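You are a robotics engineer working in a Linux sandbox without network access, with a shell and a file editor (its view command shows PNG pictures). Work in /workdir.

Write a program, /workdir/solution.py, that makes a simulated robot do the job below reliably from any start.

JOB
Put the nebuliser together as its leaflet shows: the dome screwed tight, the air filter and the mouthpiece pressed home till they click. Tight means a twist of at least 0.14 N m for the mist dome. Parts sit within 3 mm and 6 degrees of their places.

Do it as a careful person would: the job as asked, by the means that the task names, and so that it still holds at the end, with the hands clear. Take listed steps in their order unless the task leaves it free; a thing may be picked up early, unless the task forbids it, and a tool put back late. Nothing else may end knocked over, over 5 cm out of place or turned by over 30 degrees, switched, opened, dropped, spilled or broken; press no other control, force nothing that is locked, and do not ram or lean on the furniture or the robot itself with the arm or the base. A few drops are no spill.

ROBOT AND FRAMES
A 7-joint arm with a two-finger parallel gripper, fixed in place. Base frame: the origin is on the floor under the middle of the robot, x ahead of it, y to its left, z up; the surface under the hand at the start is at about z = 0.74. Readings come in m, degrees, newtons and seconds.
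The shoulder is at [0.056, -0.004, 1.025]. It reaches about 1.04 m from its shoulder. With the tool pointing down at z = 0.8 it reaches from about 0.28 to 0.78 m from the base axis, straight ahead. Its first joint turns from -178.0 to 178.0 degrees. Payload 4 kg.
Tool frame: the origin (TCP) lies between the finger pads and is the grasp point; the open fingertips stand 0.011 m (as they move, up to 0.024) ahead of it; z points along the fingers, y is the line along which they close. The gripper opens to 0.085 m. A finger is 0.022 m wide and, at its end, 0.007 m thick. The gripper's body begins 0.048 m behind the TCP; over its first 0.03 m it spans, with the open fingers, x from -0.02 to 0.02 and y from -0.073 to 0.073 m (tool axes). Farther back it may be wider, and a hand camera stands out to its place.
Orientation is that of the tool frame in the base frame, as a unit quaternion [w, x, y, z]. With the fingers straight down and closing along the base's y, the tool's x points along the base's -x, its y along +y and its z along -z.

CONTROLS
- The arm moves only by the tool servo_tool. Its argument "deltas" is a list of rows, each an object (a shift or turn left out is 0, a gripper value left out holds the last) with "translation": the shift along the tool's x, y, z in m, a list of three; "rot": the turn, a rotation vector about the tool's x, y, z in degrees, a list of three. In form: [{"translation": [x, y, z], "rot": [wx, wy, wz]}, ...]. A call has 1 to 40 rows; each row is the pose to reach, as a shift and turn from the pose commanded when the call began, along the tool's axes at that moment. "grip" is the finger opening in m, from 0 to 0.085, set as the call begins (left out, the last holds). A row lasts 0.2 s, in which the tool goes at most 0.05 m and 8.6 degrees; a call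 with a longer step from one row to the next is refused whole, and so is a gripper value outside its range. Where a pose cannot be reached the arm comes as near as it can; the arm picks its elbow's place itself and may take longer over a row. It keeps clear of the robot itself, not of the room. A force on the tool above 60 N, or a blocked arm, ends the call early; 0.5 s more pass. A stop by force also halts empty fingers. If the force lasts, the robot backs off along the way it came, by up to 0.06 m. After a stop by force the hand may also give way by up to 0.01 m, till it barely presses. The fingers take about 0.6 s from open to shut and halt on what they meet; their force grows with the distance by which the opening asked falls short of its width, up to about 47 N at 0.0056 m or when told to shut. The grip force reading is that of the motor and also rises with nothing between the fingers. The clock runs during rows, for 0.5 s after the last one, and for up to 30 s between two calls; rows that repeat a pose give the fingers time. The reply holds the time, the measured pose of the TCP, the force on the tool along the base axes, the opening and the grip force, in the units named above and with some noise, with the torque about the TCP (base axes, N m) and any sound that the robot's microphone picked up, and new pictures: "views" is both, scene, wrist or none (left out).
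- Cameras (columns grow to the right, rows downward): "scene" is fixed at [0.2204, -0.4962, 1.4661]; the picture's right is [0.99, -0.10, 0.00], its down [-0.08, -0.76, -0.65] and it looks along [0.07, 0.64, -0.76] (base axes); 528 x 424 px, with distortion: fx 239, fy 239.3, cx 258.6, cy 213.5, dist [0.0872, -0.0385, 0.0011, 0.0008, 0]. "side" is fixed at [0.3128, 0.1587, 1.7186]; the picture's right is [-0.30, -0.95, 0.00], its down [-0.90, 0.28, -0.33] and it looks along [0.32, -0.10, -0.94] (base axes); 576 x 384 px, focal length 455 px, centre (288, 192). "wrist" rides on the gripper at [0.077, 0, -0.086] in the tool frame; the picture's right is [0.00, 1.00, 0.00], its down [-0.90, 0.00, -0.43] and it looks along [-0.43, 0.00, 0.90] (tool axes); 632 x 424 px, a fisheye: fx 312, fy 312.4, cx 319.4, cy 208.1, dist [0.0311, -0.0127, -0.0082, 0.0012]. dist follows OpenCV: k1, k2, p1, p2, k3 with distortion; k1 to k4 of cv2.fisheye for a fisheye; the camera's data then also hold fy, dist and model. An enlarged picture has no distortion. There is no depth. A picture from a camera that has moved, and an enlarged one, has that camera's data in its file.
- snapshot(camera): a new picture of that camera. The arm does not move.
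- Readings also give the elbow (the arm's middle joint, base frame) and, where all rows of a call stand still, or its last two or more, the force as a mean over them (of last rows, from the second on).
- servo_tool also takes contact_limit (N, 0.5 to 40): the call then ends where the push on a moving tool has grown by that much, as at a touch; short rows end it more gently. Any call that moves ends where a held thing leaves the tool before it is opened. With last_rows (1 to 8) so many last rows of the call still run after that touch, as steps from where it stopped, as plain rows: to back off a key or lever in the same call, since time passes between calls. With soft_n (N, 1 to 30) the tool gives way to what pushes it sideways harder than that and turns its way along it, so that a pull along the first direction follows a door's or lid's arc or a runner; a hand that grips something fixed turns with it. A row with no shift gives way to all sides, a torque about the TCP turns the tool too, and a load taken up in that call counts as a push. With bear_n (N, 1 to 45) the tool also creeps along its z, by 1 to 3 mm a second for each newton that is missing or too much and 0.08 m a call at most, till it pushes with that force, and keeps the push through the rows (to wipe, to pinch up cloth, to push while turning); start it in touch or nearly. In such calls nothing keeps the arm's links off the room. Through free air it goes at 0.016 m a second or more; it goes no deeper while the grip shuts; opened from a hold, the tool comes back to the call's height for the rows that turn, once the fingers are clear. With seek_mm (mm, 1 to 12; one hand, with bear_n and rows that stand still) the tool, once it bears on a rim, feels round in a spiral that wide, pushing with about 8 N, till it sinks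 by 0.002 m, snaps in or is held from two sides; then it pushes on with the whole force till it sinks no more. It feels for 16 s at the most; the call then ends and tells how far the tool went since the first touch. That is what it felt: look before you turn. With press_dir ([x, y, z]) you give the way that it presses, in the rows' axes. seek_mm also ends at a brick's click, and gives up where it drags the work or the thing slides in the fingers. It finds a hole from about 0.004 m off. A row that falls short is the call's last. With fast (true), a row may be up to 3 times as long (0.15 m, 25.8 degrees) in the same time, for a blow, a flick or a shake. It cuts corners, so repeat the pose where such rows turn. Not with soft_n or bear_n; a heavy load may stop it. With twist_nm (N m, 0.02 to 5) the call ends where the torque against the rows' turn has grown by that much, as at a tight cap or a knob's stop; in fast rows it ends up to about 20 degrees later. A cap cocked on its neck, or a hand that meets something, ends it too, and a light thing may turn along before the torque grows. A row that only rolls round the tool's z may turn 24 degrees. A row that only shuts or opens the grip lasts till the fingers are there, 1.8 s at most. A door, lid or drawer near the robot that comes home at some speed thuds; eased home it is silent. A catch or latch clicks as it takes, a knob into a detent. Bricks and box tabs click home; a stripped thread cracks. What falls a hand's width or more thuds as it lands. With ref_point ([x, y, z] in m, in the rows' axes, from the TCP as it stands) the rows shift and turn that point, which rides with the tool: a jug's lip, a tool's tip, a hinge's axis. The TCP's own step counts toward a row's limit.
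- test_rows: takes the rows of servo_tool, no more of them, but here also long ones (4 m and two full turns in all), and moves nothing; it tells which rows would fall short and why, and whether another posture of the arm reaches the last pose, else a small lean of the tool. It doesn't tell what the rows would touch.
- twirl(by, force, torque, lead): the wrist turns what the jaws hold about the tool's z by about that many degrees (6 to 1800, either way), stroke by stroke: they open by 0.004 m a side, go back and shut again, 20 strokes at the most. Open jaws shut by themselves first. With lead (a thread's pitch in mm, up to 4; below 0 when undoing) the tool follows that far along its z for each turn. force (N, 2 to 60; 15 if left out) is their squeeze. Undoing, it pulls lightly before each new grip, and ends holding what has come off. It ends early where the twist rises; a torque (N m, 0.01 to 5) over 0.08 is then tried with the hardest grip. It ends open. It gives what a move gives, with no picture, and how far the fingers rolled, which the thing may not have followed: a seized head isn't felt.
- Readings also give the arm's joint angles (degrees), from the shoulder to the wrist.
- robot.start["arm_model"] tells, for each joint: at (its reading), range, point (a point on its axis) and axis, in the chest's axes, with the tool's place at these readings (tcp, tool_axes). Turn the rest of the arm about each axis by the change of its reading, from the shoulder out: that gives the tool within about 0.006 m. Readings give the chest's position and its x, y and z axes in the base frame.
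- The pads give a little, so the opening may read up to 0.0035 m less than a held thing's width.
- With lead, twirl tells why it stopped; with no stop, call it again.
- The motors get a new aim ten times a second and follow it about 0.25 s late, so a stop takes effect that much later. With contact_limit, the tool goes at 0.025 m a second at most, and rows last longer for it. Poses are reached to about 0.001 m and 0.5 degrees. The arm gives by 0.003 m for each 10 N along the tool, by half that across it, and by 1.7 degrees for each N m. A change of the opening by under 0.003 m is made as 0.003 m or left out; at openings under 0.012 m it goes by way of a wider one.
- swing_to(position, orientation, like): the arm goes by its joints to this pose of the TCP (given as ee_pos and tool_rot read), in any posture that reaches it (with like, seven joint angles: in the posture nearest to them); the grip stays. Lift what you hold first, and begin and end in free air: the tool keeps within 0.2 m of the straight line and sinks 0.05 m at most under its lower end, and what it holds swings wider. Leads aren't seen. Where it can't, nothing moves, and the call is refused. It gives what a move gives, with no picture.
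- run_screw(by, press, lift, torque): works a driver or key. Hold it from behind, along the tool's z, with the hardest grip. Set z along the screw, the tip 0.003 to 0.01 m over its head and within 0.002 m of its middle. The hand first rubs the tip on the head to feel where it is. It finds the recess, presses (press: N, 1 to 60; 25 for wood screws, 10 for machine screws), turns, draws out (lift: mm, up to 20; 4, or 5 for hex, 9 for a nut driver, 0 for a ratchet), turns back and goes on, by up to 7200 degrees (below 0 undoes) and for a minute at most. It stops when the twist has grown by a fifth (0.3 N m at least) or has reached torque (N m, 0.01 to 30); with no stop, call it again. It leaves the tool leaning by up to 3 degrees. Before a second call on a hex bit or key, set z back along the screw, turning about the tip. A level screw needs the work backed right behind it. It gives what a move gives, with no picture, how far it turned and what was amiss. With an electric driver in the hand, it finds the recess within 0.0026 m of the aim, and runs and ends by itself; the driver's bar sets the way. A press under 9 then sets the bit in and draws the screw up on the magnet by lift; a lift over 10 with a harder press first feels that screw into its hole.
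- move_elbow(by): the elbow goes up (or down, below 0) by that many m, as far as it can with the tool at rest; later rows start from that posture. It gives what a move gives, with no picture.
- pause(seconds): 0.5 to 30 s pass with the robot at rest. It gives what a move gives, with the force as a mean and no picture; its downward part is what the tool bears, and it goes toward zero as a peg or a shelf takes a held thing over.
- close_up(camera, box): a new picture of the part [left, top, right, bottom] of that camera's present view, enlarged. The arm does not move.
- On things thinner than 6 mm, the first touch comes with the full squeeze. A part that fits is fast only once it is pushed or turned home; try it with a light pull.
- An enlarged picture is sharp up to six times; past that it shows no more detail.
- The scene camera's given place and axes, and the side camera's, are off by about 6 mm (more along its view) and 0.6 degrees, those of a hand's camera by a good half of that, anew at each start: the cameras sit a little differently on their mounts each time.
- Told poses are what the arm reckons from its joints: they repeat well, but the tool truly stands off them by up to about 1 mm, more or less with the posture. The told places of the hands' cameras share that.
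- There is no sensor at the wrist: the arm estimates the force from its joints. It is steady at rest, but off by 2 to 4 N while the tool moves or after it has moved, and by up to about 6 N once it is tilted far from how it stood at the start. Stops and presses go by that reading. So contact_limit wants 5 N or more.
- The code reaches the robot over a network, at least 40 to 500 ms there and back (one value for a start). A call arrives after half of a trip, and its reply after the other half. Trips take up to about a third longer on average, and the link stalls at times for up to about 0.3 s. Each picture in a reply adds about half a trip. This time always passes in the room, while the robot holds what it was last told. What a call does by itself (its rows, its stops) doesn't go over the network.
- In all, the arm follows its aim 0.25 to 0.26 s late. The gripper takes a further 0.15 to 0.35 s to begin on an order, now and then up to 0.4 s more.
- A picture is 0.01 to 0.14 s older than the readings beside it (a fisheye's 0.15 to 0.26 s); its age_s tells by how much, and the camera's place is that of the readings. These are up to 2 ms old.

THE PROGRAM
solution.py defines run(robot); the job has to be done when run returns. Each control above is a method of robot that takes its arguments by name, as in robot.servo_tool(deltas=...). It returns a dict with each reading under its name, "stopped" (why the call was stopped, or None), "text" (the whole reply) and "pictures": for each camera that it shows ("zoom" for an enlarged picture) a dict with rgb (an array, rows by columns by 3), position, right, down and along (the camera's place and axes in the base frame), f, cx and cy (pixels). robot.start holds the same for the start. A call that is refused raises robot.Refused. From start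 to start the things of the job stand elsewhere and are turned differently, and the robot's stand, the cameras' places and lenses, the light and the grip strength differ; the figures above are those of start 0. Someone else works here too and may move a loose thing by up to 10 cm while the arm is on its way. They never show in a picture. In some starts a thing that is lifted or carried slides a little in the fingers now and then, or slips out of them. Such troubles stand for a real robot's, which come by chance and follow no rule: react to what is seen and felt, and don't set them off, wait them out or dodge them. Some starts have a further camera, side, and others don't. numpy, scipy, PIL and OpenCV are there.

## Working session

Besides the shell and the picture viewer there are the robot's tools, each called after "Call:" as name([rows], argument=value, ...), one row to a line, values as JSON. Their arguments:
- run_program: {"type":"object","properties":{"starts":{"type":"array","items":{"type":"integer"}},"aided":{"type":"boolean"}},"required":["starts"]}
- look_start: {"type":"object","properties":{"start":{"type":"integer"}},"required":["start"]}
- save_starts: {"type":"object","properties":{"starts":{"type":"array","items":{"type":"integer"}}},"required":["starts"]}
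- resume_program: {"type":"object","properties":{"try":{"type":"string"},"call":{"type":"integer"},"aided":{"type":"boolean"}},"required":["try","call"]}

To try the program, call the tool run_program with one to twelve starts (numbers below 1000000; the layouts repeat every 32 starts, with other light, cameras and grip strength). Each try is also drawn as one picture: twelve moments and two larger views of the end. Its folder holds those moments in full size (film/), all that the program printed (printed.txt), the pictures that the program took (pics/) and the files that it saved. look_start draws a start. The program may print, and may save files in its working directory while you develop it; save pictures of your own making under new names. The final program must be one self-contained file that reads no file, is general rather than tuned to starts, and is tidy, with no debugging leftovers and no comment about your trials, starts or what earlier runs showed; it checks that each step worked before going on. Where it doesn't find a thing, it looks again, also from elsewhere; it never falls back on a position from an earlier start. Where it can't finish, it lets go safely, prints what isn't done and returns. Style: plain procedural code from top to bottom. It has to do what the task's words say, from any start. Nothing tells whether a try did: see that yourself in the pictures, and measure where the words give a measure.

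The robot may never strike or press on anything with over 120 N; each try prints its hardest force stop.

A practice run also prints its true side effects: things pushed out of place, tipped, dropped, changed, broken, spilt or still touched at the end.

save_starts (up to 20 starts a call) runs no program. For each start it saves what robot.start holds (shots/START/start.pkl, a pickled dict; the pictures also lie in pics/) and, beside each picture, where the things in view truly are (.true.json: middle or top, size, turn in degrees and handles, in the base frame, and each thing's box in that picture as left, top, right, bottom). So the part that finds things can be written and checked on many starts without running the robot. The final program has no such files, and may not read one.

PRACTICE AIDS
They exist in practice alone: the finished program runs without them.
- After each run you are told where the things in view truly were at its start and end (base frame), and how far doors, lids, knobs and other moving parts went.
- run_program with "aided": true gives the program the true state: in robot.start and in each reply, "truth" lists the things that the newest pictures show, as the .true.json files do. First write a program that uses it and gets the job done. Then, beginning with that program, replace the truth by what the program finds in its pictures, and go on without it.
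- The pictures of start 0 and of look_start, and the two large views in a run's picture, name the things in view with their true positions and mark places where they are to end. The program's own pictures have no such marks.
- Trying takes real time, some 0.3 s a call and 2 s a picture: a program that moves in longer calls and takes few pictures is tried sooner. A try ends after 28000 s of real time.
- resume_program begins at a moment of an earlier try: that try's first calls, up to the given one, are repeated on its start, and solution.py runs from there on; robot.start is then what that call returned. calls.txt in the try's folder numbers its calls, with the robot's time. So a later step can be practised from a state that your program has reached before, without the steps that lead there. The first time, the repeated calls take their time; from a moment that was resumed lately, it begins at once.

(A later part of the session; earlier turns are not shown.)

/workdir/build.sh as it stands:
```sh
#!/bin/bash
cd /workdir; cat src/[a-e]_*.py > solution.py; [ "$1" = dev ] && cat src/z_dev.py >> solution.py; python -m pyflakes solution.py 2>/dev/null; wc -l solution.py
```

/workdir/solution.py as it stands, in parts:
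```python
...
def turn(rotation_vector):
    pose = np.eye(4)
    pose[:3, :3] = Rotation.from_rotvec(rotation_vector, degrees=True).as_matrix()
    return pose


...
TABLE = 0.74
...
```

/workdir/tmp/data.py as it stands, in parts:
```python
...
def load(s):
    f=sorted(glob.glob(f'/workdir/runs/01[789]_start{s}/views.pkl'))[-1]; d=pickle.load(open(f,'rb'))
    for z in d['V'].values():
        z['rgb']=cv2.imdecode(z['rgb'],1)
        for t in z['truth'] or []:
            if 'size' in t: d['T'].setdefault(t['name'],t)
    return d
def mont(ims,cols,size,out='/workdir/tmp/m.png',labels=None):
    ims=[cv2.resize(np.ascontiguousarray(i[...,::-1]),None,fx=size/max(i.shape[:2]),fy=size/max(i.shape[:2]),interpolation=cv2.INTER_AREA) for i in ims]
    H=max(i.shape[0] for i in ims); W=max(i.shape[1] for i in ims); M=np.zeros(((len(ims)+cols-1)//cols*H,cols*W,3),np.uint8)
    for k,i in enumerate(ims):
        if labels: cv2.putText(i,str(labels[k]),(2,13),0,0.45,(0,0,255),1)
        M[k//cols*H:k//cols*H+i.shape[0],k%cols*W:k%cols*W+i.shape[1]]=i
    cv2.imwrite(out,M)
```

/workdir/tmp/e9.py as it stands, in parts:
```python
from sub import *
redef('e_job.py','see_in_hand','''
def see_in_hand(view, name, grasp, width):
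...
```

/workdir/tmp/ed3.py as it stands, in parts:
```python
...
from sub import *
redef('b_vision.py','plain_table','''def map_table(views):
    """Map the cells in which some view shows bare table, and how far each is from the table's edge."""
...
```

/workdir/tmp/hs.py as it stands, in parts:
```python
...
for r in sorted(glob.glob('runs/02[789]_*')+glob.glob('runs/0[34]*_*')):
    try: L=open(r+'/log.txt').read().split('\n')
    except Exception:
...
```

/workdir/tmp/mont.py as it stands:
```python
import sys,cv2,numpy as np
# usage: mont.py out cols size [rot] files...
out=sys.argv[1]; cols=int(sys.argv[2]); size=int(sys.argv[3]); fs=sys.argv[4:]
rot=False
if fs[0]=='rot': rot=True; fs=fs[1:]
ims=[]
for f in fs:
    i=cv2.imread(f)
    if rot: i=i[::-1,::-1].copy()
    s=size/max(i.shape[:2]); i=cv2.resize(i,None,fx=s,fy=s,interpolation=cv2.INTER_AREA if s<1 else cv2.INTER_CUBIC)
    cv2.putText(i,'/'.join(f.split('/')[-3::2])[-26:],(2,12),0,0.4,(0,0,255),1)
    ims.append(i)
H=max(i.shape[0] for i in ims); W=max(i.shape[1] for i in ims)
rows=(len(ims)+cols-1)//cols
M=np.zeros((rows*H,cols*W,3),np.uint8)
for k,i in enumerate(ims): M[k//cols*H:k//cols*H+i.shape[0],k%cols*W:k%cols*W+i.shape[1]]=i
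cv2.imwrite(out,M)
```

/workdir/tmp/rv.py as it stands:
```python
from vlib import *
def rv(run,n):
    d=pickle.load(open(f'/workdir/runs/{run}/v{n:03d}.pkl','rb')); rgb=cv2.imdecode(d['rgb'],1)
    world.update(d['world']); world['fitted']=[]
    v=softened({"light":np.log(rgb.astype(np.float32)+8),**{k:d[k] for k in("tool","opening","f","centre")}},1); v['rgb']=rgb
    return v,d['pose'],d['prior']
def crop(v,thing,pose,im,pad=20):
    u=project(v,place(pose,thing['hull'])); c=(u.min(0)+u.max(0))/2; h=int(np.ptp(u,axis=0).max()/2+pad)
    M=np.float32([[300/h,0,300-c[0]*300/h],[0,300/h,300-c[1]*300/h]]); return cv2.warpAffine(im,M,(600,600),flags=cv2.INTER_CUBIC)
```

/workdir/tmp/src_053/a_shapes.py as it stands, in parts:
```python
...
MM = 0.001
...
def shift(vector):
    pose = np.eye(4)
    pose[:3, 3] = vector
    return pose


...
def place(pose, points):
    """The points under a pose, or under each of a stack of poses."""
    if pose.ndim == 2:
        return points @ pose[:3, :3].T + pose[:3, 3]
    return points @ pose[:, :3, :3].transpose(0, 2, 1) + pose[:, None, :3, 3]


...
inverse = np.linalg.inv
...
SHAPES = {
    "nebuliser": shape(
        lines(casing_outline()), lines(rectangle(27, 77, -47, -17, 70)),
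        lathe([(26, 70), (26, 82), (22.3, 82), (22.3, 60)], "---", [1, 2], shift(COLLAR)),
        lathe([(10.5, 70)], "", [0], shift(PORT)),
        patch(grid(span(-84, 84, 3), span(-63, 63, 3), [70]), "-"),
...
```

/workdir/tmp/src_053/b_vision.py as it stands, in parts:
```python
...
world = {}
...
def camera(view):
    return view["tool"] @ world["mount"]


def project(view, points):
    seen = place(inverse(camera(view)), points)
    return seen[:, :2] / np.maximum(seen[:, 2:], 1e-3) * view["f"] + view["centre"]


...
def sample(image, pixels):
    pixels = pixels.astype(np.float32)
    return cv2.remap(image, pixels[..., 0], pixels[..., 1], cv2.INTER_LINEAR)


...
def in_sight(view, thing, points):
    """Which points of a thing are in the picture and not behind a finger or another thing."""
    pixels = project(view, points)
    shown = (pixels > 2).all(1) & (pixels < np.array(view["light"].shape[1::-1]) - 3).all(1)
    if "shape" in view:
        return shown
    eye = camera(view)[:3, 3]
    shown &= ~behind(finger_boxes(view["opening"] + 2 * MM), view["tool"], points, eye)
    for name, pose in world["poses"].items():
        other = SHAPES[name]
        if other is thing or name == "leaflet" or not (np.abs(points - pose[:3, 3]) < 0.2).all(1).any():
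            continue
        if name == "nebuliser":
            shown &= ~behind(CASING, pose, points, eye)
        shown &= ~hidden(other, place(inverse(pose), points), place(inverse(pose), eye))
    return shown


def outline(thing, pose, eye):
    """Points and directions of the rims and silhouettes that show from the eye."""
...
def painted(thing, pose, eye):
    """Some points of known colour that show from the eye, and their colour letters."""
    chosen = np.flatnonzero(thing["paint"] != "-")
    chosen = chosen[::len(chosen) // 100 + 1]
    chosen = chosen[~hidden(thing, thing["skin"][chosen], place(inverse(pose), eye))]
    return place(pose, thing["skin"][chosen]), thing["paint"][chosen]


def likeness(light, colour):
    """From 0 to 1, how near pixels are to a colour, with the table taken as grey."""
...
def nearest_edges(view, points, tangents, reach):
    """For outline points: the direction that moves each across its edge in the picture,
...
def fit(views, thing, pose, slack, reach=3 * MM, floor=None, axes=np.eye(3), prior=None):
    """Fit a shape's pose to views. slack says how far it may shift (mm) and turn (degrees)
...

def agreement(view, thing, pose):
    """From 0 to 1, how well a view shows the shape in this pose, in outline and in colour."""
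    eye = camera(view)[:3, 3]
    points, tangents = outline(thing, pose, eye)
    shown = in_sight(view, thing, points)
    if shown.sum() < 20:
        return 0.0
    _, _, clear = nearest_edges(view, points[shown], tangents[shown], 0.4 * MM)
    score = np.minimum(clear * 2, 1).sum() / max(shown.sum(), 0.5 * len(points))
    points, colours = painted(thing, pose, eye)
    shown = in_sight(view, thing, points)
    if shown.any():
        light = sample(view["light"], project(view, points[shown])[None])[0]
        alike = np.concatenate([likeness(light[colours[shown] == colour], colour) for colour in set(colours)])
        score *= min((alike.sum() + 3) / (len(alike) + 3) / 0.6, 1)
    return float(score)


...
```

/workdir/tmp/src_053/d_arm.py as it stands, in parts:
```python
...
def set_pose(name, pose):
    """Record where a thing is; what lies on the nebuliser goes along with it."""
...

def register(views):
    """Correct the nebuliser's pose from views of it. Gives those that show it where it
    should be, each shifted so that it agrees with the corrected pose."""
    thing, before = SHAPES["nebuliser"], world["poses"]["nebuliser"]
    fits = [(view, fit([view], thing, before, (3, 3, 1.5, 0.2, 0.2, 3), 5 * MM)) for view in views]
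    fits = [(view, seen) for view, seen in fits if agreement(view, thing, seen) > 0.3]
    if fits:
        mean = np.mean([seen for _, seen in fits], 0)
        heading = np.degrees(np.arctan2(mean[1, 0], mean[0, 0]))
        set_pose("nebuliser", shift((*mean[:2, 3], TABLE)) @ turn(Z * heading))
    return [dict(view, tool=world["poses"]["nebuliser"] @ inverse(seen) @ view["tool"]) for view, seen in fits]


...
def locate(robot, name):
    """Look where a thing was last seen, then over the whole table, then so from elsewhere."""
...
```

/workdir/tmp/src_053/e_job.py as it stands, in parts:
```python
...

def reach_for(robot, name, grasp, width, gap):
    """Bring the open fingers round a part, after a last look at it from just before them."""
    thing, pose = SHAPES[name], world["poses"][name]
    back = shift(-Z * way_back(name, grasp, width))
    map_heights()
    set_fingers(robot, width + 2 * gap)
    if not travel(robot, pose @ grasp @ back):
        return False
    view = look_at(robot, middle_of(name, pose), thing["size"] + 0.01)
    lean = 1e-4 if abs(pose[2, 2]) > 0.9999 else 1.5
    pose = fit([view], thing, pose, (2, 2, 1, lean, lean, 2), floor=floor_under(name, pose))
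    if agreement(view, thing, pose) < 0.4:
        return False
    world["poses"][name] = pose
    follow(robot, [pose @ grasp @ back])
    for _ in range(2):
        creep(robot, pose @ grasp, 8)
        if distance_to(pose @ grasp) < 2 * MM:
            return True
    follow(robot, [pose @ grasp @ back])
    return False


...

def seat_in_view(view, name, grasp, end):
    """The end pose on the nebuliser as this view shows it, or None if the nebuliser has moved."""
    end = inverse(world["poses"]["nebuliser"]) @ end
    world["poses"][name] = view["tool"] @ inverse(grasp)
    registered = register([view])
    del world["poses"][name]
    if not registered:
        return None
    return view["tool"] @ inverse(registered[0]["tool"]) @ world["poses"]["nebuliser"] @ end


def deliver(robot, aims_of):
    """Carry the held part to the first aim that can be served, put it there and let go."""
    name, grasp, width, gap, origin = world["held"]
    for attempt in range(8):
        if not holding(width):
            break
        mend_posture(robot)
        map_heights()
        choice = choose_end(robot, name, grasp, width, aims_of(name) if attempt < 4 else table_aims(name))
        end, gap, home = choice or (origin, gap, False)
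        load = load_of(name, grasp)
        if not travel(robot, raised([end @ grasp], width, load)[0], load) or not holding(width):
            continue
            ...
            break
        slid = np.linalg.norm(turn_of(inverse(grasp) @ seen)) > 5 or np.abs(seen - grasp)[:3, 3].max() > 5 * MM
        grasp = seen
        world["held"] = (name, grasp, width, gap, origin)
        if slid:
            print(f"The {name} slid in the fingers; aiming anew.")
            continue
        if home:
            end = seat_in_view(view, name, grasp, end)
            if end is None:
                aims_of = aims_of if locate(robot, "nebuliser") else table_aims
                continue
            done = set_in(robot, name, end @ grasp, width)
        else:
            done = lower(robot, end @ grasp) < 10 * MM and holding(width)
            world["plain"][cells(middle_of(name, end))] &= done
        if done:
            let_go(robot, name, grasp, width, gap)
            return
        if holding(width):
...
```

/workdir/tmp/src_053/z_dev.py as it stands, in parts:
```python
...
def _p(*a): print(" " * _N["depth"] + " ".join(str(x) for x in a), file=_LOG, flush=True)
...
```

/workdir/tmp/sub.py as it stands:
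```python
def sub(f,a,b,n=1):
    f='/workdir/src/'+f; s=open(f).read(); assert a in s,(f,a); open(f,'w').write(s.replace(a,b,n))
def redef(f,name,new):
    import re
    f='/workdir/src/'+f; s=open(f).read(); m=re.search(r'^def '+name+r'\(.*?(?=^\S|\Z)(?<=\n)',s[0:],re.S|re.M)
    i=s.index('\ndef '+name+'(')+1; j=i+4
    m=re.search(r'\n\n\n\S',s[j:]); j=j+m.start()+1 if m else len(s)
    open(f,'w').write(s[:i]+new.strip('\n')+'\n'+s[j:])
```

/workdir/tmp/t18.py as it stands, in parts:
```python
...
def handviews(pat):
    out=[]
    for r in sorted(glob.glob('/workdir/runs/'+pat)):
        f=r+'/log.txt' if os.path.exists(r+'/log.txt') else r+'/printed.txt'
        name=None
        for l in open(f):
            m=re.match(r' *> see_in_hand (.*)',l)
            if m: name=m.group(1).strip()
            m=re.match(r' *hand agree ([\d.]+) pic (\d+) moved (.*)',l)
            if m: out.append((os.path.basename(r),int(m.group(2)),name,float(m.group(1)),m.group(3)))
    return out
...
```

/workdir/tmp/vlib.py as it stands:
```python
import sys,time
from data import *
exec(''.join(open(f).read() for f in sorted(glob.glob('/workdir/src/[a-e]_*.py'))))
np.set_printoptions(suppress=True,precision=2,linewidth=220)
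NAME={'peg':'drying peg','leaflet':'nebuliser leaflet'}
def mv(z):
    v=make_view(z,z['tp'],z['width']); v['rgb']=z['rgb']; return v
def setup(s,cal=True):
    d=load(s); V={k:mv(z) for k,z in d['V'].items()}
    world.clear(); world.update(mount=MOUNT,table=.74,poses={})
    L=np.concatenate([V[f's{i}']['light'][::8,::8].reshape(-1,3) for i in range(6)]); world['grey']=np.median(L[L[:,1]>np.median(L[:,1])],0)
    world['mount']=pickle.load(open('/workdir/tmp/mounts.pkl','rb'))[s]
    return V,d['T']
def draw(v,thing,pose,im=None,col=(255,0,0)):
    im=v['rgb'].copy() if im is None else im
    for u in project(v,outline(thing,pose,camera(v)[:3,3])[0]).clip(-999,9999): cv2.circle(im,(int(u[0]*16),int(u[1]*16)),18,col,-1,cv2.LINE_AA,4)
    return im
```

```bash
cd /workdir/tmp && python - <<'E'
from sub import *
redef('b_vision.py','agreement','''
def edge_support(view, thing, pose):
    """For the outline points in sight: their directions, and from 0 to 1 how clearly the view has
    an edge there. Also the number of all outline points."""
    points, tangents = outline(thing, pose, camera(view)[:3, 3])
    shown = in_sight(view, thing, points)
    if shown.sum() < 20:
        return np.zeros((0, 3)), np.zeros(0), len(points)
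    _, _, clear = nearest_edges(view, points[shown], tangents[shown], 0.4 * MM)
    return tangents[shown], np.minimum(clear * 2, 1), len(points)


def pinned(view, thing, pose):
    """Whether a view bears out both the lengthwise and the crosswise edges of a thing; either kind
    alone would still agree after a shift along it."""
    tangents, support, _ = edge_support(view, thing, pose)
    kinds = np.abs(tangents @ pose[:3, :2]) > 0.7
    return (support @ kinds > 0.4 * kinds.sum(0)).all()


def agreement(view, thing, pose):
    """From 0 to 1, how well a view shows the shape in this pose, in outline and in colour."""
    _, support, count = edge_support(view, thing, pose)
    score = support.sum() / max(len(support), 0.5 * count)
    points, colours = painted(thing, pose, camera(view)[:3, 3])
    shown = in_sight(view, thing, points)
    if shown.any():
        light = sample(view["light"], project(view, points[shown])[None])[0]
        alike = np.concatenate([likeness(light[colours[shown] == colour], colour) for colour in set(colours)])
        score *= min((alike.sum() + 3) / (len(alike) + 3) / 0.6, 1)
    return float(score)
''')
sub('e_job.py','if agreement(view, thing, seen) > 0.3]','if pinned(view, thing, seen)]')
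E
cat > t41.py <<'E'
import sys,glob,re,os,pickle
from rv import *
thing=SHAPES['nebuliser']
def val(view,pose):
    t,s,_=edge_support(view,thing,pose); k=np.abs(t@pose[:3,:2])>0.7
    return (s@k/np.maximum(k.sum(0),1)).min()
rng=np.random.default_rng(1); R=[]
for run in sorted(sum([glob.glob(f'/workdir/runs/{r}_*') for r in ('036','037','038','039','040')],[])):
    name=os.path.basename(run)
    part=None
    held={}
    if not os.path.exists(run+'/log.txt'): continue
    for l in open(run+'/log.txt'):
        m=re.match(r' *> see_in_hand (.*)',l)
        if m: part=m[1].strip()
        m=re.match(r' *hand agree \S+ pic (\d+)',l)
        if m: held[int(m[1])]=part
    for f in sorted(glob.glob(run+'/d*.jpg')):
        n=int(os.path.basename(f)[1:4]); tag=os.path.basename(f)[5:-4]
        if tag in('reach_for','nebuliser'): continue
        v,pose,prior=rv(name,n); world['poses']=dict(world['poses'])
        neb=world['poses'].get('nebuliser')
        if neb is None: continue
        loc=place(inverse(neb),pose[:3,3])
        if not(abs(loc[0])<0.09 and abs(loc[1])<0.06 and loc[2]>0.045): continue
        if tag=='hand': world['poses'][held[n]]=pose
        row=[]
        for d in [(0,0)]+[(rng.choice([-1,1])*rng.uniform(8,100),rng.normal()*1.5),(rng.normal()*1.5,rng.choice([-1,1])*rng.uniform(8,100))]:
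            seen=fit([v],thing,neb@shift((d[0]*MM,d[1]*MM,0)),(3,3,1.5,0.2,0.2,3),5*MM)
            row.append((agreement(v,thing,seen),val(v,seen),pinned(v,thing,seen),np.linalg.norm((seen-neb)[:2,3])/MM,*d))
        R.append((name,n,tag,row))
q=[0,1,5,25,50,75,95,99,100]
for kind in ('hand','other'):
    S=[r for r in R if (r[2]=='hand')==(kind=='hand')]; A=np.array([r[3] for r in S],float); print(kind,len(A))
    for k,l in enumerate(('true','x','y')):
        B=A[:,k]
        if k: B=B[B[:,3]>3]
        print(l,len(B),'old accepts',(B[:,0]>.3).sum(),'new accepts',int(B[:,2].sum()),np.percentile(B[:,1],q))
    print([(r[0],r[1],round(r[3][0][1],2)) for r in S if r[3][0][1]<0.55])
    print([(r[0],r[1],np.round(x,2)) for r in S for x in r[3][1:] if x[2] and x[3]>3])
E
time python t41.py
```

```text
hand 233
true 233 old accepts 232 new accepts 230 [0.   0.21 0.69 0.86 0.91 0.95 0.98 0.99 1.  ]
x 231 old accepts 110 new accepts 0 [0.   0.02 0.05 0.1  0.14 0.18 0.26 0.32 0.34]
y 233 old accepts 27 new accepts 0 [0.02 0.03 0.06 0.11 0.16 0.21 0.27 0.33 0.37]
[('036_start35', 6, np.float64(0.09)), ('038_start48', 8, np.float64(0.47)), ('038_start53', 30, np.float64(0.0)), ('038_start55', 45, np.float64(0.46)), ('039_start63', 30, np.float64(0.06))]
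[]
other 596
true 596 old accepts 596 new accepts 596 [0.61 0.69 0.79 0.88 0.98 0.99 1.   1.   1.  ]
x 594 old accepts 216 new accepts 2 [0.   0.   0.01 0.07 0.12 0.17 0.26 0.37 0.44]
y 596 old accepts 41 new accepts 6 [0.   0.   0.04 0.09 0.14 0.18 0.28 0.39 0.51]
[]
[('036_start38', 8, array([ 0.35,  0.4 ,  1.  , 12.77, 11.91, -0.87])), ('036_start39', 7, array([ 0.25,  0.44,  1.  , 29.98,  0.02, 27.53])), ('036_start42', 8, array([  0.13,   0.51,   1.  ,  83.15,   2.05, -84.14])), ('037_start44', 7, array([  0.09,   0.45,   1.  ,  81.98,  -0.74, -81.99])), ('037_start47', 7, array([  0.09,   0.43,   1.  ,  81.99,   0.03, -80.38])), ('039_start68', 10, array([ 0.26,  0.47,  1.  , 29.44, -1.38, 28.17])), ('040_start47', 29, array([  0.59,   0.44,   1.  ,  16.27, -17.71,  -1.4 ])), ('040_start69', 33, array([ 0.47,  0.48,  1.  , 14.68, -0.6 , 15.82]))]Traceback (most recent call last):
  File "<stdin>", line 34, in <module>
  File "/workdir/tmp/sub.py", line 2, in sub
    f='/workdir/src/'+f; s=open(f).read(); assert a in s,(f,a); open(f,'w').write(s.replace(a,b,n))
                                                  ^^^^^^
AssertionError: ('/workdir/src/e_job.py', 'if agreement(view, thing, seen) > 0.3]')

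real	3m14.279s
user	3m10.934s
sys	0m2.434s
```

```bash
cd /workdir/tmp && grep -n "agreement(view, thing, seen) > 0.3" ../src/*.py; python - <<'E'
from sub import *
import glob,os
f=[os.path.basename(f) for f in glob.glob('/workdir/src/*.py') if 'agreement(view, thing, seen) > 0.3' in open(f).read()][0]
sub(f,'if agreement(view, thing, seen) > 0.3]','if pinned(view, thing, seen)]')
E
cat > t42.py <<'E'
from rv import *
fs=[]
for r,n in [('036_start35',6),('038_start53',30),('039_start63',30),('038_start48',8),('038_start55',45)]:
    v,p,_=rv(r,n); im=draw(v,SHAPES['nebuliser'],world['poses']['nebuliser']); f=f'/workdir/tmp/q_{r}.png'; cv2.imwrite(f,im[...,::-1]); fs.append(f)
import os; os.system('python mont.py m.png 3 480 '+' '.join(fs))
E
python t42.py
```

```text
../src/d_arm.py:208:    fits = [(view, seen) for view, seen in fits if agreement(view, thing, seen) > 0.3]
```

View /workdir/tmp/m.png

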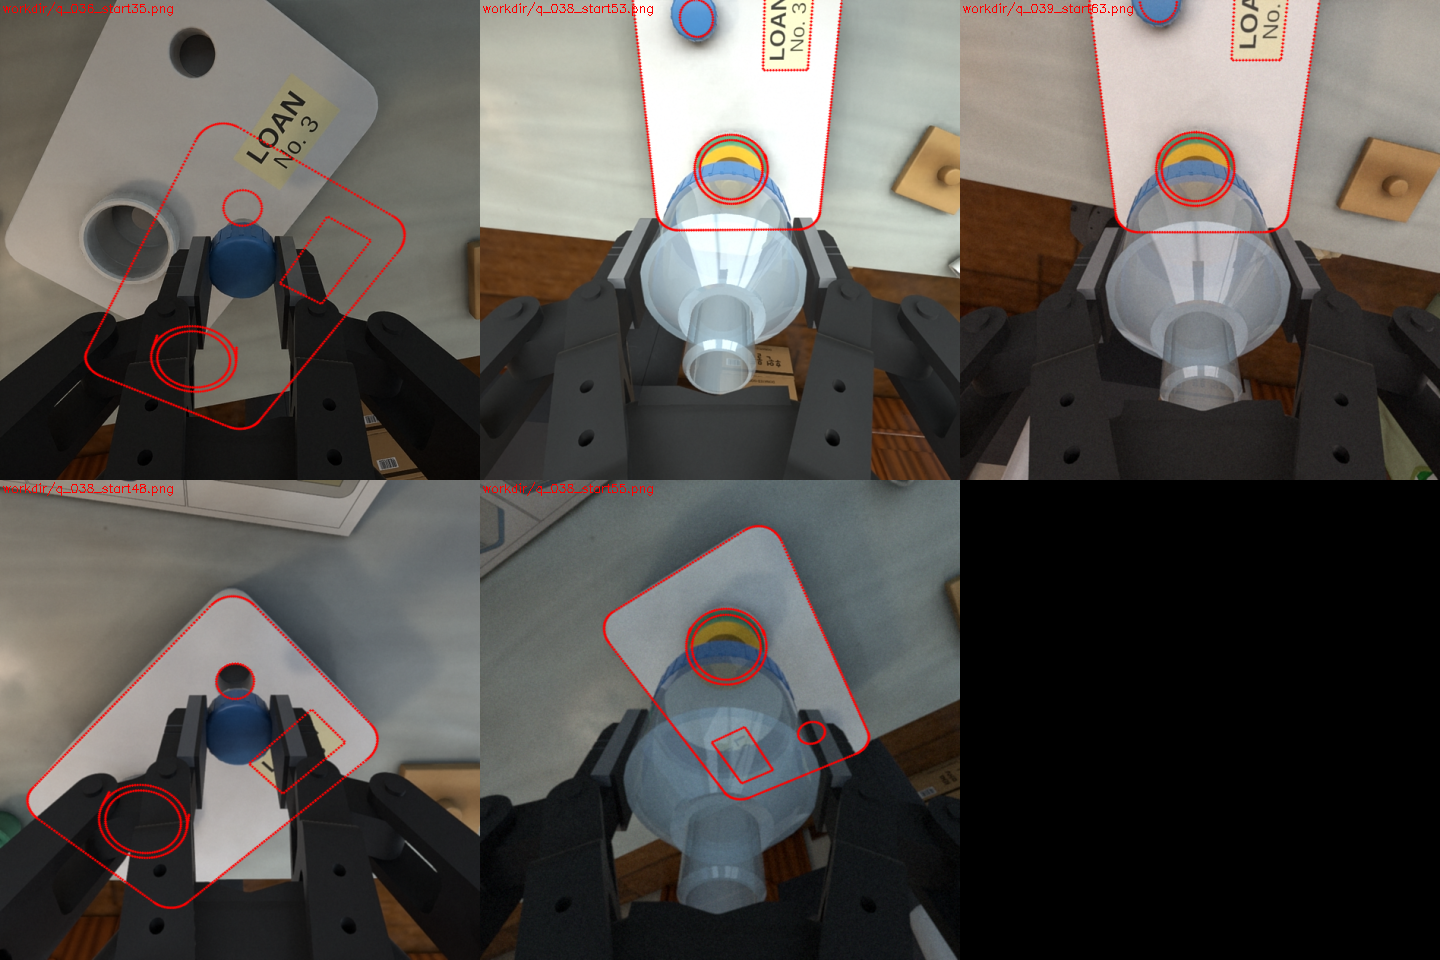

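```bash
cd /workdir/tmp && python - <<'E'
from sub import *
redef('d_arm.py','register','''
def register(views, located=False):
    """Correct the nebuliser's pose from views of it. Gives those that show it where it should be, each
    shifted so that it agrees with the corrected pose. If it was just located, fewer of its edges will do."""
    thing, before = SHAPES["nebuliser"], world["poses"]["nebuliser"]
    fits = [(view, fit([view], thing, before, (3, 3, 1.5, 0.2, 0.2, 3), 5 * MM)) for view in views]
    fits = [(view, seen) for view, seen in fits
            if pinned(view, thing, seen) or (located and agreement(view, thing, seen) > 0.3)]
    if fits:
        mean = np.mean([seen for _, seen in fits], 0)
        heading = np.degrees(np.arctan2(mean[1, 0], mean[0, 0]))
        set_pose("nebuliser", shift((*mean[:2, 3], TABLE)) @ turn(Z * heading))
    return [dict(view, tool=world["poses"]["nebuliser"] @ inverse(seen) @ view["tool"]) for view, seen in fits]
''')
sub('e_job.py','def seat_in_view(view, name, grasp, end):\n    """The end pose on the nebuliser as this view shows it, or None if the nebuliser has moved."""','def seat_in_view(view, name, grasp, end, located):\n    """The end pose on the nebuliser as this view shows it, or None if the nebuliser may have moved."""')
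sub('e_job.py','registered = register([view])','registered = register([view], located)')
sub('e_job.py','''    name, grasp, width, gap, origin = world["held"]
    for attempt''','''    name, grasp, width, gap, origin = world["held"]
    located = False
    for attempt''')
sub('e_job.py','''            end = seat_in_view(view, name, grasp, end)
            if end is None:
                aims_of = aims_of if locate(robot, "nebuliser") else table_aims
''','''            end = seat_in_view(view, name, grasp, end, located)
            if end is None:
                located = locate(robot, "nebuliser")
                aims_of = aims_of if located else table_aims
''')
E
cd /workdir && ./build.sh && diff tmp/final_053.py solution.py; ./build.sh dev
```

```text
1638 solution.py
418,421c418,421
< def agreement(view, thing, pose):
<     """From 0 to 1, how well a view shows the shape in this pose, in outline and in colour."""
<     eye = camera(view)[:3, 3]
<     points, tangents = outline(thing, pose, eye)
---
> def edge_support(view, thing, pose):
>     """For the outline points in sight: their directions, and from 0 to 1 how clearly the view has
>     an edge there. Also the number of all outline points."""
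>     points, tangents = outline(thing, pose, camera(view)[:3, 3])
424c424
<         return 0.0
---
>         return np.zeros((0, 3)), np.zeros(0), len(points)
426,427c426,441
<     score = np.minimum(clear * 2, 1).sum() / max(shown.sum(), 0.5 * len(points))
<     points, colours = painted(thing, pose, eye)
---
>     return tangents[shown], np.minimum(clear * 2, 1), len(points)
> 
> 
> def pinned(view, thing, pose):
>     """Whether a view bears out both the lengthwise and the crosswise edges of a thing; either kind
>     alone would still agree after a shift along it."""
>     tangents, support, _ = edge_support(view, thing, pose)
>     kinds = np.abs(tangents @ pose[:3, :2]) > 0.7
>     return (support @ kinds > 0.4 * kinds.sum(0)).all()
> 
> 
> def agreement(view, thing, pose):
>     """From 0 to 1, how well a view shows the shape in this pose, in outline and in colour."""
>     _, support, count = edge_support(view, thing, pose)
>     score = support.sum() / max(len(support), 0.5 * count)
>     points, colours = painted(thing, pose, camera(view)[:3, 3])
1113,1115c1127,1129
< def register(views):
<     """Correct the nebuliser's pose from views of it. Gives those that show it where it
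<     should be, each shifted so that it agrees with the corrected pose."""
---
> def register(views, located=False):
>     """Correct the nebuliser's pose from views of it. Gives those that show it where it should be, each
>     shifted so that it agrees with the corrected pose. If it was just located, fewer of its edges will do."""
1118c1132,1133
<     fits = [(view, seen) for view, seen in fits if agreement(view, thing, seen) > 0.3]
---
>     fits = [(view, seen) for view, seen in fits
>             if pinned(view, thing, seen) or (located and agreement(view, thing, seen) > 0.3)]
1442,1443c1457,1458
< def seat_in_view(view, name, grasp, end):
<     """The end pose on the nebuliser as this view shows it, or None if the nebuliser has moved."""
---
> def seat_in_view(view, name, grasp, end, located):
>     """The end pose on the nebuliser as this view shows it, or None if the nebuliser may have moved."""
1446c1461
<     registered = register([view])
---
>     registered = register([view], located)
1455a1471
>     located = False
1481c1497
<             end = seat_in_view(view, name, grasp, end)
---
>             end = seat_in_view(view, name, grasp, end, located)
1483c1499,1500
<                 aims_of = aims_of if locate(robot, "nebuliser") else table_aims
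---
>                 located = locate(robot, "nebuliser")
>                 aims_of = aims_of if located else table_aims
1714 solution.py
```

Call:
run_program(starts=[119,63,53,35,105,2])

```text
start 119: the program ran to its end; ended at 908 s after 453 calls; force stops 0; side effects: none; picture: runs/055_start119/film.png
truly, at the start (base frame, m): nebuliser middle [0.583, 0.03, 0.781], turned 177.0 degrees; medicine cup middle [0.633, 0.177, 0.76], turned 158.0 degrees; mist baffle middle [0.693, 0.332, 0.754], turned -92.0 degrees; air filter middle [0.512, 0.138, 0.754], turned -117.0 degrees; mist dome middle [0.608, -0.244, 0.769], turned 116.0 degrees; mouthpiece middle [0.656, -0.162, 0.752], turned 162.0 degrees
truly, at the end (base frame, m): nebuliser middle [0.584, 0.03, 0.781], turned 176.0 degrees; medicine cup middle [0.624, 0.023, 0.816], turned 154.0 degrees; mist baffle middle [0.623, 0.023, 0.843], turned -111.0 degrees; air filter middle [0.524, 0.009, 0.81], turned 149.0 degrees; mist dome middle [0.623, 0.023, 0.852], turned 132.0 degrees; mouthpiece middle [0.624, 0.029, 0.907], turned 176.0 degrees; drying peg middle [0.515, -0.18, 0.752], turned -90.0 degrees
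The mist dome slid in the fingers; aiming anew.
The mouthpiece slipped out of the fingers; looking for it.
The nebuliser is assembled.

start 63: the program ran to its end; ended at 988 s after 509 calls; force stops 0; side effects: none; picture: runs/055_start63/film.png
truly, at the start (base frame, m): nebuliser middle [0.553, -0.091, 0.781], turned 13.0 degrees; medicine cup middle [0.549, 0.122, 0.76], turned 22.0 degrees; mist baffle middle [0.687, 0.162, 0.754], turned 163.0 degrees; air filter middle [0.615, 0.181, 0.754], turned 149.0 degrees; mist dome middle [0.713, -0.066, 0.769], turned 83.0 degrees; mouthpiece middle [0.679, -0.186, 0.752], turned -175.0 degrees; drying peg middle [0.515, -0.28, 0.752], turned -90.0 degrees
truly, at the end (base frame, m): nebuliser middle [0.552, -0.092, 0.781], turned 12.0 degrees; medicine cup middle [0.512, -0.096, 0.816], turned 35.0 degrees; mist baffle middle [0.512, -0.095, 0.843], turned 175.0 degrees; air filter middle [0.603, -0.054, 0.81], turned 87.0 degrees; mist dome middle [0.512, -0.095, 0.852], turned 116.0 degrees; mouthpiece middle [0.513, -0.102, 0.906], turned 13.0 degrees; drying peg middle [0.515, -0.28, 0.752], turned -90.0 degrees
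The mouthpiece slid in the fingers; aiming anew.
The mouthpiece slipped out of the fingers; looking for it.
The nebuliser is assembled.

start 53: the program ran to its end; ended at 1062 s after 573 calls; force stops 0; side effects: none; picture: runs/055_start53/film.png
truly, at the start (base frame, m): nebuliser middle [0.641, -0.138, 0.781], turned 8.0 degrees; medicine cup middle [0.552, 0.182, 0.76], turned 157.0 degrees; mist baffle middle [0.608, 0.084, 0.754], turned 87.0 degrees; air filter middle [0.611, -0.013, 0.754], turned 49.0 degrees; mist dome middle [0.734, -0.297, 0.769], turned -147.0 degrees; mouthpiece middle [0.508, -0.424, 0.752], turned -177.0 degrees; yellow lead middle [0.592, 0.417, 0.743]; blue lead middle [0.697, 0.324, 0.743]; yellow plug middle [0.698, 0.391, 0.746], turned -90.0 degrees; yellow plug middle [0.698, 0.443, 0.746], turned -90.0 degrees; blue plug middle [0.803, 0.299, 0.746], turned -90.0 degrees; blue plug middle [0.803, 0.351, 0.746], turned -90.0 degrees
truly, at the end (base frame, m): nebuliser middle [0.641, -0.138, 0.781], turned 8.0 degrees; medicine cup middle [0.6, -0.138, 0.816], turned 164.0 degrees; mist baffle middle [0.601, -0.138, 0.843], turned 94.0 degrees; air filter middle [0.695, -0.104, 0.81], turned 88.0 degrees; mist dome middle [0.601, -0.138, 0.852], turned -46.0 degrees; mouthpiece middle [0.602, -0.145, 0.907], turned 8.0 degrees
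The mist dome slipped out of the fingers; looking for it.
The mouthpiece slid in the fingers; aiming anew.
The nebuliser is assembled.

start 35: the program ran to its end; ended at 983 s after 526 calls; force stops 0; side effects: none; picture: runs/055_start35/film.png
truly, at the start (base frame, m): nebuliser middle [0.637, -0.067, 0.781], turned -44.0 degrees; medicine cup middle [0.626, 0.224, 0.76], turned -74.0 degrees; mist baffle middle [0.716, 0.127, 0.754], turned -30.0 degrees; air filter middle [0.639, 0.106, 0.754], turned -18.0 degrees; mist dome middle [0.682, -0.338, 0.769], turned -53.0 degrees; mouthpiece middle [0.687, -0.3, 0.752], turned -114.0 degrees; yellow lead middle [0.592, 0.417, 0.743]
truly, at the end (base frame, m): nebuliser middle [0.636, -0.067, 0.781], turned -45.0 degrees; medicine cup middle [0.613, -0.035, 0.816], turned -104.0 degrees; mist baffle middle [0.614, -0.035, 0.843], turned -61.0 degrees; air filter middle [0.696, -0.09, 0.81], turned -40.0 degrees; mist dome middle [0.612, -0.035, 0.852], turned 123.0 degrees; mouthpiece middle [0.607, -0.04, 0.907], turned -45.0 degrees
The nebuliser is assembled.

start 105: the program ran to its end; ended at 867 s after 480 calls; force stops 0; side effects: none; picture: runs/055_start105/film.png
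truly, at the start (base frame, m): nebuliser middle [0.617, 0.006, 0.781], turned 68.0 degrees; medicine cup middle [0.733, 0.261, 0.76], turned -69.0 degrees; mist baffle middle [0.778, 0.142, 0.754], turned -88.0 degrees; air filter middle [0.761, -0.043, 0.754], turned 162.0 degrees; mist dome middle [0.731, -0.255, 0.769], turned 53.0 degrees; mouthpiece middle [0.579, -0.24, 0.754], turned 96.0 degrees
truly, at the end (base frame, m): nebuliser middle [0.624, 0.092, 0.781], turned 68.0 degrees; medicine cup middle [0.605, 0.057, 0.816], turned -60.0 degrees; mist baffle middle [0.604, 0.057, 0.843], turned -125.0 degrees; air filter middle [0.621, 0.155, 0.81], turned 171.0 degrees; mist dome middle [0.604, 0.056, 0.852], turned -97.0 degrees; mouthpiece middle [0.611, 0.054, 0.906], turned 68.0 degrees; drying peg middle [0.565, -0.179, 0.752], turned -90.0 degrees
The nebuliser is assembled.

start 2: the program ran to its end; ended at 854 s after 435 calls; force stops 0; side effects: none; picture: runs/055_start2/film.png
truly, at the start (base frame, m): nebuliser middle [0.535, -0.097, 0.781], turned -87.0 degrees; medicine cup middle [0.651, 0.1, 0.76], turned -170.0 degrees; mist baffle middle [0.508, 0.222, 0.754], turned 4.0 degrees; air filter middle [0.658, 0.011, 0.754], turned -152.0 degrees; mist dome middle [0.639, -0.296, 0.769], turned 48.0 degrees; mouthpiece middle [0.464, -0.361, 0.752], turned -157.0 degrees; nebuliser leaflet middle [0.832, -0.025, 0.873], turned -93.0 degrees
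truly, at the end (base frame, m): nebuliser middle [0.493, -0.047, 0.781], turned -89.0 degrees; medicine cup middle [0.497, -0.006, 0.816], turned -154.0 degrees; mist baffle middle [0.497, -0.007, 0.843], turned 21.0 degrees; air filter middle [0.52, -0.104, 0.81], turned 164.0 degrees; mist dome middle [0.497, -0.007, 0.852], turned -58.0 degrees; mouthpiece middle [0.49, -0.007, 0.907], turned -89.0 degrees; drying peg middle [0.485, -0.271, 0.752], turned -124.0 degrees
The nebuliser is assembled.
```

```bash
cd /workdir; for s in 119 63 53 35 105 2; do echo "== $s"; grep -n -E "seen nebuliser|UNSEEN|find_all|set_in|screw_dome (True|False)|twists|seen peg" runs/055_start$s/log.txt | grep -v "> " | cut -c1-170; done; python - <<'E'
import json,glob
for f in sorted(glob.glob('/workdir/shots/2/pics/*.true.json')):
    d=json.load(open(f)); 
    print(f,[ (t) for t in (d if isinstance(d,list) else d.get('things',[])) if 'peg' in str(t)][:1])
E
```

```text
== 119
10:< find_all None 41s
54:  < set_in True 0s
94:  < set_in True 0s
134:  < set_in True 0s
216:  < set_in True 0s
237: < screw_dome True 3s
238: twists [-0.07, -0.05, -0.06, -0.13, 0.15, 0.14, 0.17, 0.11, 0.24, 0.65, 0.66]
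341:  < set_in True 0s
== 63
14:< find_all None 44s
57:  < set_in True 0s
97:  < set_in True 0s
137:  < set_in True 0s
224:  < set_in True 0s
250: < screw_dome True 3s
251: twists [0.08, 0.12, 0.08, 0.12, 0.36, 0.38, 0.27, 0.25, 0.3, 0.79, 0.88]
386:  < set_in True 0s
== 53
14:< find_all None 44s
56:  < set_in True 0s
89: < find_all None 49s
120:  < set_in True 0s
160:  < set_in True 0s
212: < find_all None 32s
289:  < set_in True 0s
310: < screw_dome True 3s
311: twists [-0.09, -0.04, 0.04, 0.23, 0.37, 0.26, 0.35, 0.3, 0.3, 0.67, 0.75]
426:  < set_in True 0s
== 35
10:< find_all None 41s
36: < find_all None 56s
78:  < set_in True 0s
118:  < set_in True 0s
159:  < set_in True 0s
267:  < set_in True 0s
288: < screw_dome True 3s
289: twists [0.06, 0.01, -0.01, -0.02, 0.25, 0.23, 0.23, 0.29, 0.24, 0.28, 0.22, 0.25, 0.64, 0.63]
399:  < set_in True 0s
== 105
14:< find_all None 44s
57:  < find_all None 52s
82:  < set_in True 0s
123:  < set_in True 0s
163:  < set_in True 0s
239:  < set_in True 0s
261: < screw_dome True 3s
262: twists [-0.09, -0.1, -0.11, -0.15, 0.01, 0.03, 0.1, 0.03, 0.06, 0.11, 0.26, 0.55, 0.48]
343:  < set_in True 0s
== 2
10:< find_all None 40s
62:  < set_in True 0s
102:  < set_in True 0s
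142:  < set_in True 0s
220:  < set_in True 0s
245: < screw_dome True 3s
246: twists [-0.16, -0.16, -0.16, -0.06, 0.19, 0.22, 0.2, 0.2, 0.16, 0.19, 0.43, 0.62]
326:  < set_in True 0s
/workdir/shots/2/pics/000_scene.true.json []
/workdir/shots/2/pics/000_side.true.json []
/workdir/shots/2/pics/000_wrist.true.json []
```

View /workdir/runs/055_start2/film.png

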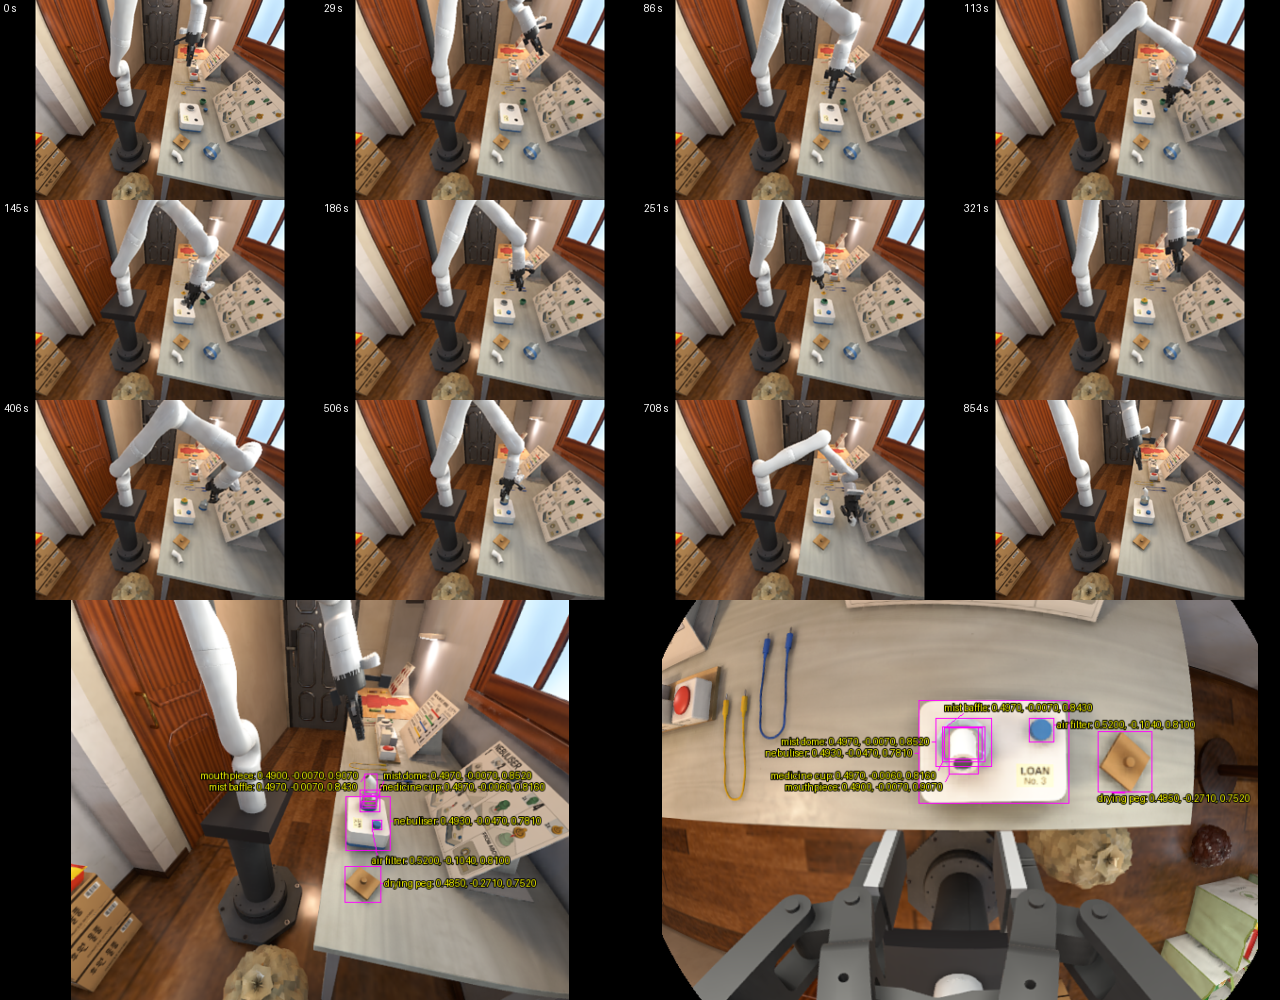

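```bash
cd /workdir && for s in 63 53 105 2; do echo "== $s"; grep -n -E "(seen|UNSEEN) nebuliser" runs/055_start$s/log.txt | cut -c1-110; done
./build.sh dev && cat >> solution.py <<'E'

# experiment: make the remembered nebuliser pose stale once per part
_done = set()
_rng = np.random.default_rng()
_deliver2 = deliver
def deliver(robot, aims_of):
    name = world["held"][0]
    if name not in _done and aims_of is aims_for:
        _done.add(name)
        d = _rng.choice([-1, 1]) * _rng.uniform(12, 50 if name == "air filter" else 22)
        set_pose("nebuliser", world["poses"]["nebuliser"] @ shift(X * d * MM))
        _p("INJECT", name, round(d, 1))
    return _deliver2(robot, aims_of)
E
```

```text
== 63
18:seen nebuliser 0.93 pic 4 <[552.  -91.  739.6] z[0.0, 0.0, 1.0] x[0.97, 0.22, -0.0]> mid [552.  -91.  780.6
212:  seen nebuliser 0.85 pic 32 <[552.  -91.  739.4] z[0.0, 0.0, 1.0] x[0.97, 0.22, -0.0]> mid [552.  -91.  7
249:  seen nebuliser 0.98 pic 38 <[551.1 -91.2 739.6] z[0.0, 0.0, 1.0] x[0.98, 0.21, -0.0]> mid [551.1 -91.2 7
== 53
18:seen nebuliser 0.90 pic 4 <[ 640.1 -137.2  740. ] z[0.0, 0.0, 1.0] x[0.99, 0.13, -0.0]> mid [ 640.1 -137.2 
274:  seen nebuliser 0.87 pic 44 <[ 640.2 -137.5  739.6] z[0.0, 0.0, 1.0] x[0.99, 0.13, -0.0]> mid [ 640.2 -13
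309:  seen nebuliser 0.99 pic 50 <[ 639.8 -137.3  739.7] z[0.0, 0.0, 1.0] x[0.99, 0.13, -0.0]> mid [ 639.8 -13
== 105
18:seen nebuliser 0.92 pic 4 <[615.9   6.1 739.7] z[0.0, 0.0, 1.0] x[0.38, 0.93, -0.0]> mid [615.9   6.1 780.7
48:  UNSEEN nebuliser 0.12 pic 10 <[615.9   6.1 739.7] z[0.0, 0.0, 1.0] x[0.38, 0.93, -0.0]> mid [615.9   6.1 
61:  seen nebuliser 0.91 pic 14 <[623.1  91.3 739.6] z[0.0, 0.0, 1.0] x[0.35, 0.94, -0.0]> mid [623.1  91.3 78
260:  seen nebuliser 0.98 pic 42 <[623.1  91.5 739.7] z[0.0, 0.0, 1.0] x[0.37, 0.93, -0.0]> mid [623.1  91.5 7
== 2
14:seen nebuliser 0.91 pic 2 <[535.2 -94.4 740.2] z[0.0, -0.0, 1.0] x[0.05, -1.0, -0.0]> mid [535.2 -94.4 781.
44:  seen nebuliser 0.81 pic 8 <[493.2 -45.  740.5] z[0.0, -0.0, 1.0] x[0.06, -1.0, -0.0]> mid [493.2 -45.  78
244:  seen nebuliser 0.98 pic 36 <[493.5 -44.7 740.4] z[0.0, -0.0, 1.0] x[0.02, -1.0, -0.0]> mid [493.5 -44.7 
1714 solution.py
```

Call:
run_program(starts=[119,63,53,106])

```text
start 119: the program ran to its end; ended at 1519 s after 738 calls; force stops 0; side effects: none; picture: runs/056_start119/film.png
truly, at the start (base frame, m): nebuliser middle [0.583, 0.03, 0.781], turned 177.0 degrees; medicine cup middle [0.633, 0.177, 0.76], turned 158.0 degrees; mist baffle middle [0.693, 0.332, 0.754], turned -92.0 degrees; air filter middle [0.512, 0.138, 0.754], turned -117.0 degrees; mist dome middle [0.608, -0.244, 0.769], turned 116.0 degrees; mouthpiece middle [0.656, -0.162, 0.752], turned 162.0 degrees
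truly, at the end (base frame, m): nebuliser middle [0.584, 0.032, 0.781], turned 174.0 degrees; medicine cup middle [0.623, 0.023, 0.816], turned 152.0 degrees; mist baffle middle [0.623, 0.023, 0.843], turned -98.0 degrees; air filter middle [0.524, 0.012, 0.81], turned -71.0 degrees; mist dome middle [0.623, 0.023, 0.852], turned -71.0 degrees; mouthpiece middle [0.624, 0.03, 0.907], turned 174.0 degrees; drying peg middle [0.515, -0.18, 0.752], turned -90.0 degrees
The mouthpiece slipped out of the fingers; looking for it.
The mouthpiece slid in the fingers; aiming anew.
The mouthpiece slipped out of the fingers; looking for it.
The mouthpiece slid in the fingers; aiming anew.
The mouthpiece slid in the fingers; aiming anew.
The nebuliser is assembled.

start 63: the program ran to its end; ended at 1117 s after 562 calls; force stops 0; side effects: none; picture: runs/056_start63/film.png
truly, at the start (base frame, m): nebuliser middle [0.553, -0.091, 0.781], turned 13.0 degrees; medicine cup middle [0.549, 0.122, 0.76], turned 22.0 degrees; mist baffle middle [0.687, 0.162, 0.754], turned 163.0 degrees; air filter middle [0.615, 0.181, 0.754], turned 149.0 degrees; mist dome middle [0.713, -0.066, 0.769], turned 83.0 degrees; mouthpiece middle [0.679, -0.186, 0.752], turned -175.0 degrees; drying peg middle [0.515, -0.28, 0.752], turned -90.0 degrees
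truly, at the end (base frame, m): nebuliser middle [0.553, -0.092, 0.781], turned 11.0 degrees; medicine cup middle [0.512, -0.095, 0.816], turned 35.0 degrees; mist baffle middle [0.513, -0.095, 0.843], turned -180.0 degrees; air filter middle [0.604, -0.055, 0.81], turned 161.0 degrees; mist dome middle [0.512, -0.095, 0.852], turned 115.0 degrees; mouthpiece middle [0.514, -0.101, 0.907], turned 11.0 degrees; drying peg middle [0.515, -0.28, 0.752], turned -90.0 degrees
The mouthpiece slipped out of the fingers; looking for it.
The nebuliser is assembled.

start 53: the program ran to its end; ended at 1021 s after 535 calls; force stops 0; side effects: none; picture: runs/056_start53/film.png
truly, at the start (base frame, m): nebuliser middle [0.641, -0.138, 0.781], turned 8.0 degrees; medicine cup middle [0.552, 0.182, 0.76], turned 157.0 degrees; mist baffle middle [0.608, 0.084, 0.754], turned 87.0 degrees; air filter middle [0.611, -0.013, 0.754], turned 49.0 degrees; mist dome middle [0.734, -0.297, 0.769], turned -147.0 degrees; mouthpiece middle [0.508, -0.424, 0.752], turned -177.0 degrees; yellow lead middle [0.592, 0.417, 0.743]; blue lead middle [0.697, 0.324, 0.743]; yellow plug middle [0.698, 0.391, 0.746], turned -90.0 degrees; yellow plug middle [0.698, 0.443, 0.746], turned -90.0 degrees; blue plug middle [0.803, 0.299, 0.746], turned -90.0 degrees; blue plug middle [0.803, 0.351, 0.746], turned -90.0 degrees
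truly, at the end (base frame, m): nebuliser middle [0.641, -0.138, 0.781], turned 6.0 degrees; medicine cup middle [0.6, -0.137, 0.816], turned 161.0 degrees; mist baffle middle [0.6, -0.136, 0.843], turned 88.0 degrees; air filter middle [0.696, -0.106, 0.81], turned 89.0 degrees; mist dome middle [0.601, -0.137, 0.852], turned 130.0 degrees; mouthpiece middle [0.601, -0.144, 0.907], turned 7.0 degrees
The mist dome slid in the fingers; aiming anew.
The nebuliser is assembled.

start 106: the program ran to its end; ended at 1036 s after 514 calls; force stops 0; side effects: none; picture: runs/056_start106/film.png
truly, at the start (base frame, m): nebuliser middle [0.584, -0.03, 0.781], turned -20.0 degrees; medicine cup middle [0.547, 0.124, 0.76], turned 79.0 degrees; mist baffle middle [0.688, 0.121, 0.754], turned 118.0 degrees; air filter middle [0.498, 0.204, 0.754], turned -35.0 degrees; mist dome middle [0.63, -0.207, 0.769], turned 102.0 degrees; mouthpiece middle [0.444, -0.341, 0.752], turned 109.0 degrees; drying peg middle [0.515, -0.28, 0.752], turned -90.0 degrees; nebuliser leaflet middle [0.869, -0.076, 0.873], turned -93.0 degrees
truly, at the end (base frame, m): nebuliser middle [0.584, -0.03, 0.781], turned -21.0 degrees; medicine cup middle [0.549, -0.01, 0.816], turned 55.0 degrees; mist baffle middle [0.55, -0.01, 0.843], turned 97.0 degrees; air filter middle [0.647, -0.027, 0.81], turned -56.0 degrees; mist dome middle [0.548, -0.01, 0.852], turned 143.0 degrees; mouthpiece middle [0.546, -0.017, 0.907], turned -22.0 degrees; drying peg middle [0.515, -0.28, 0.752], turned -90.0 degrees
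The nebuliser is assembled.
```

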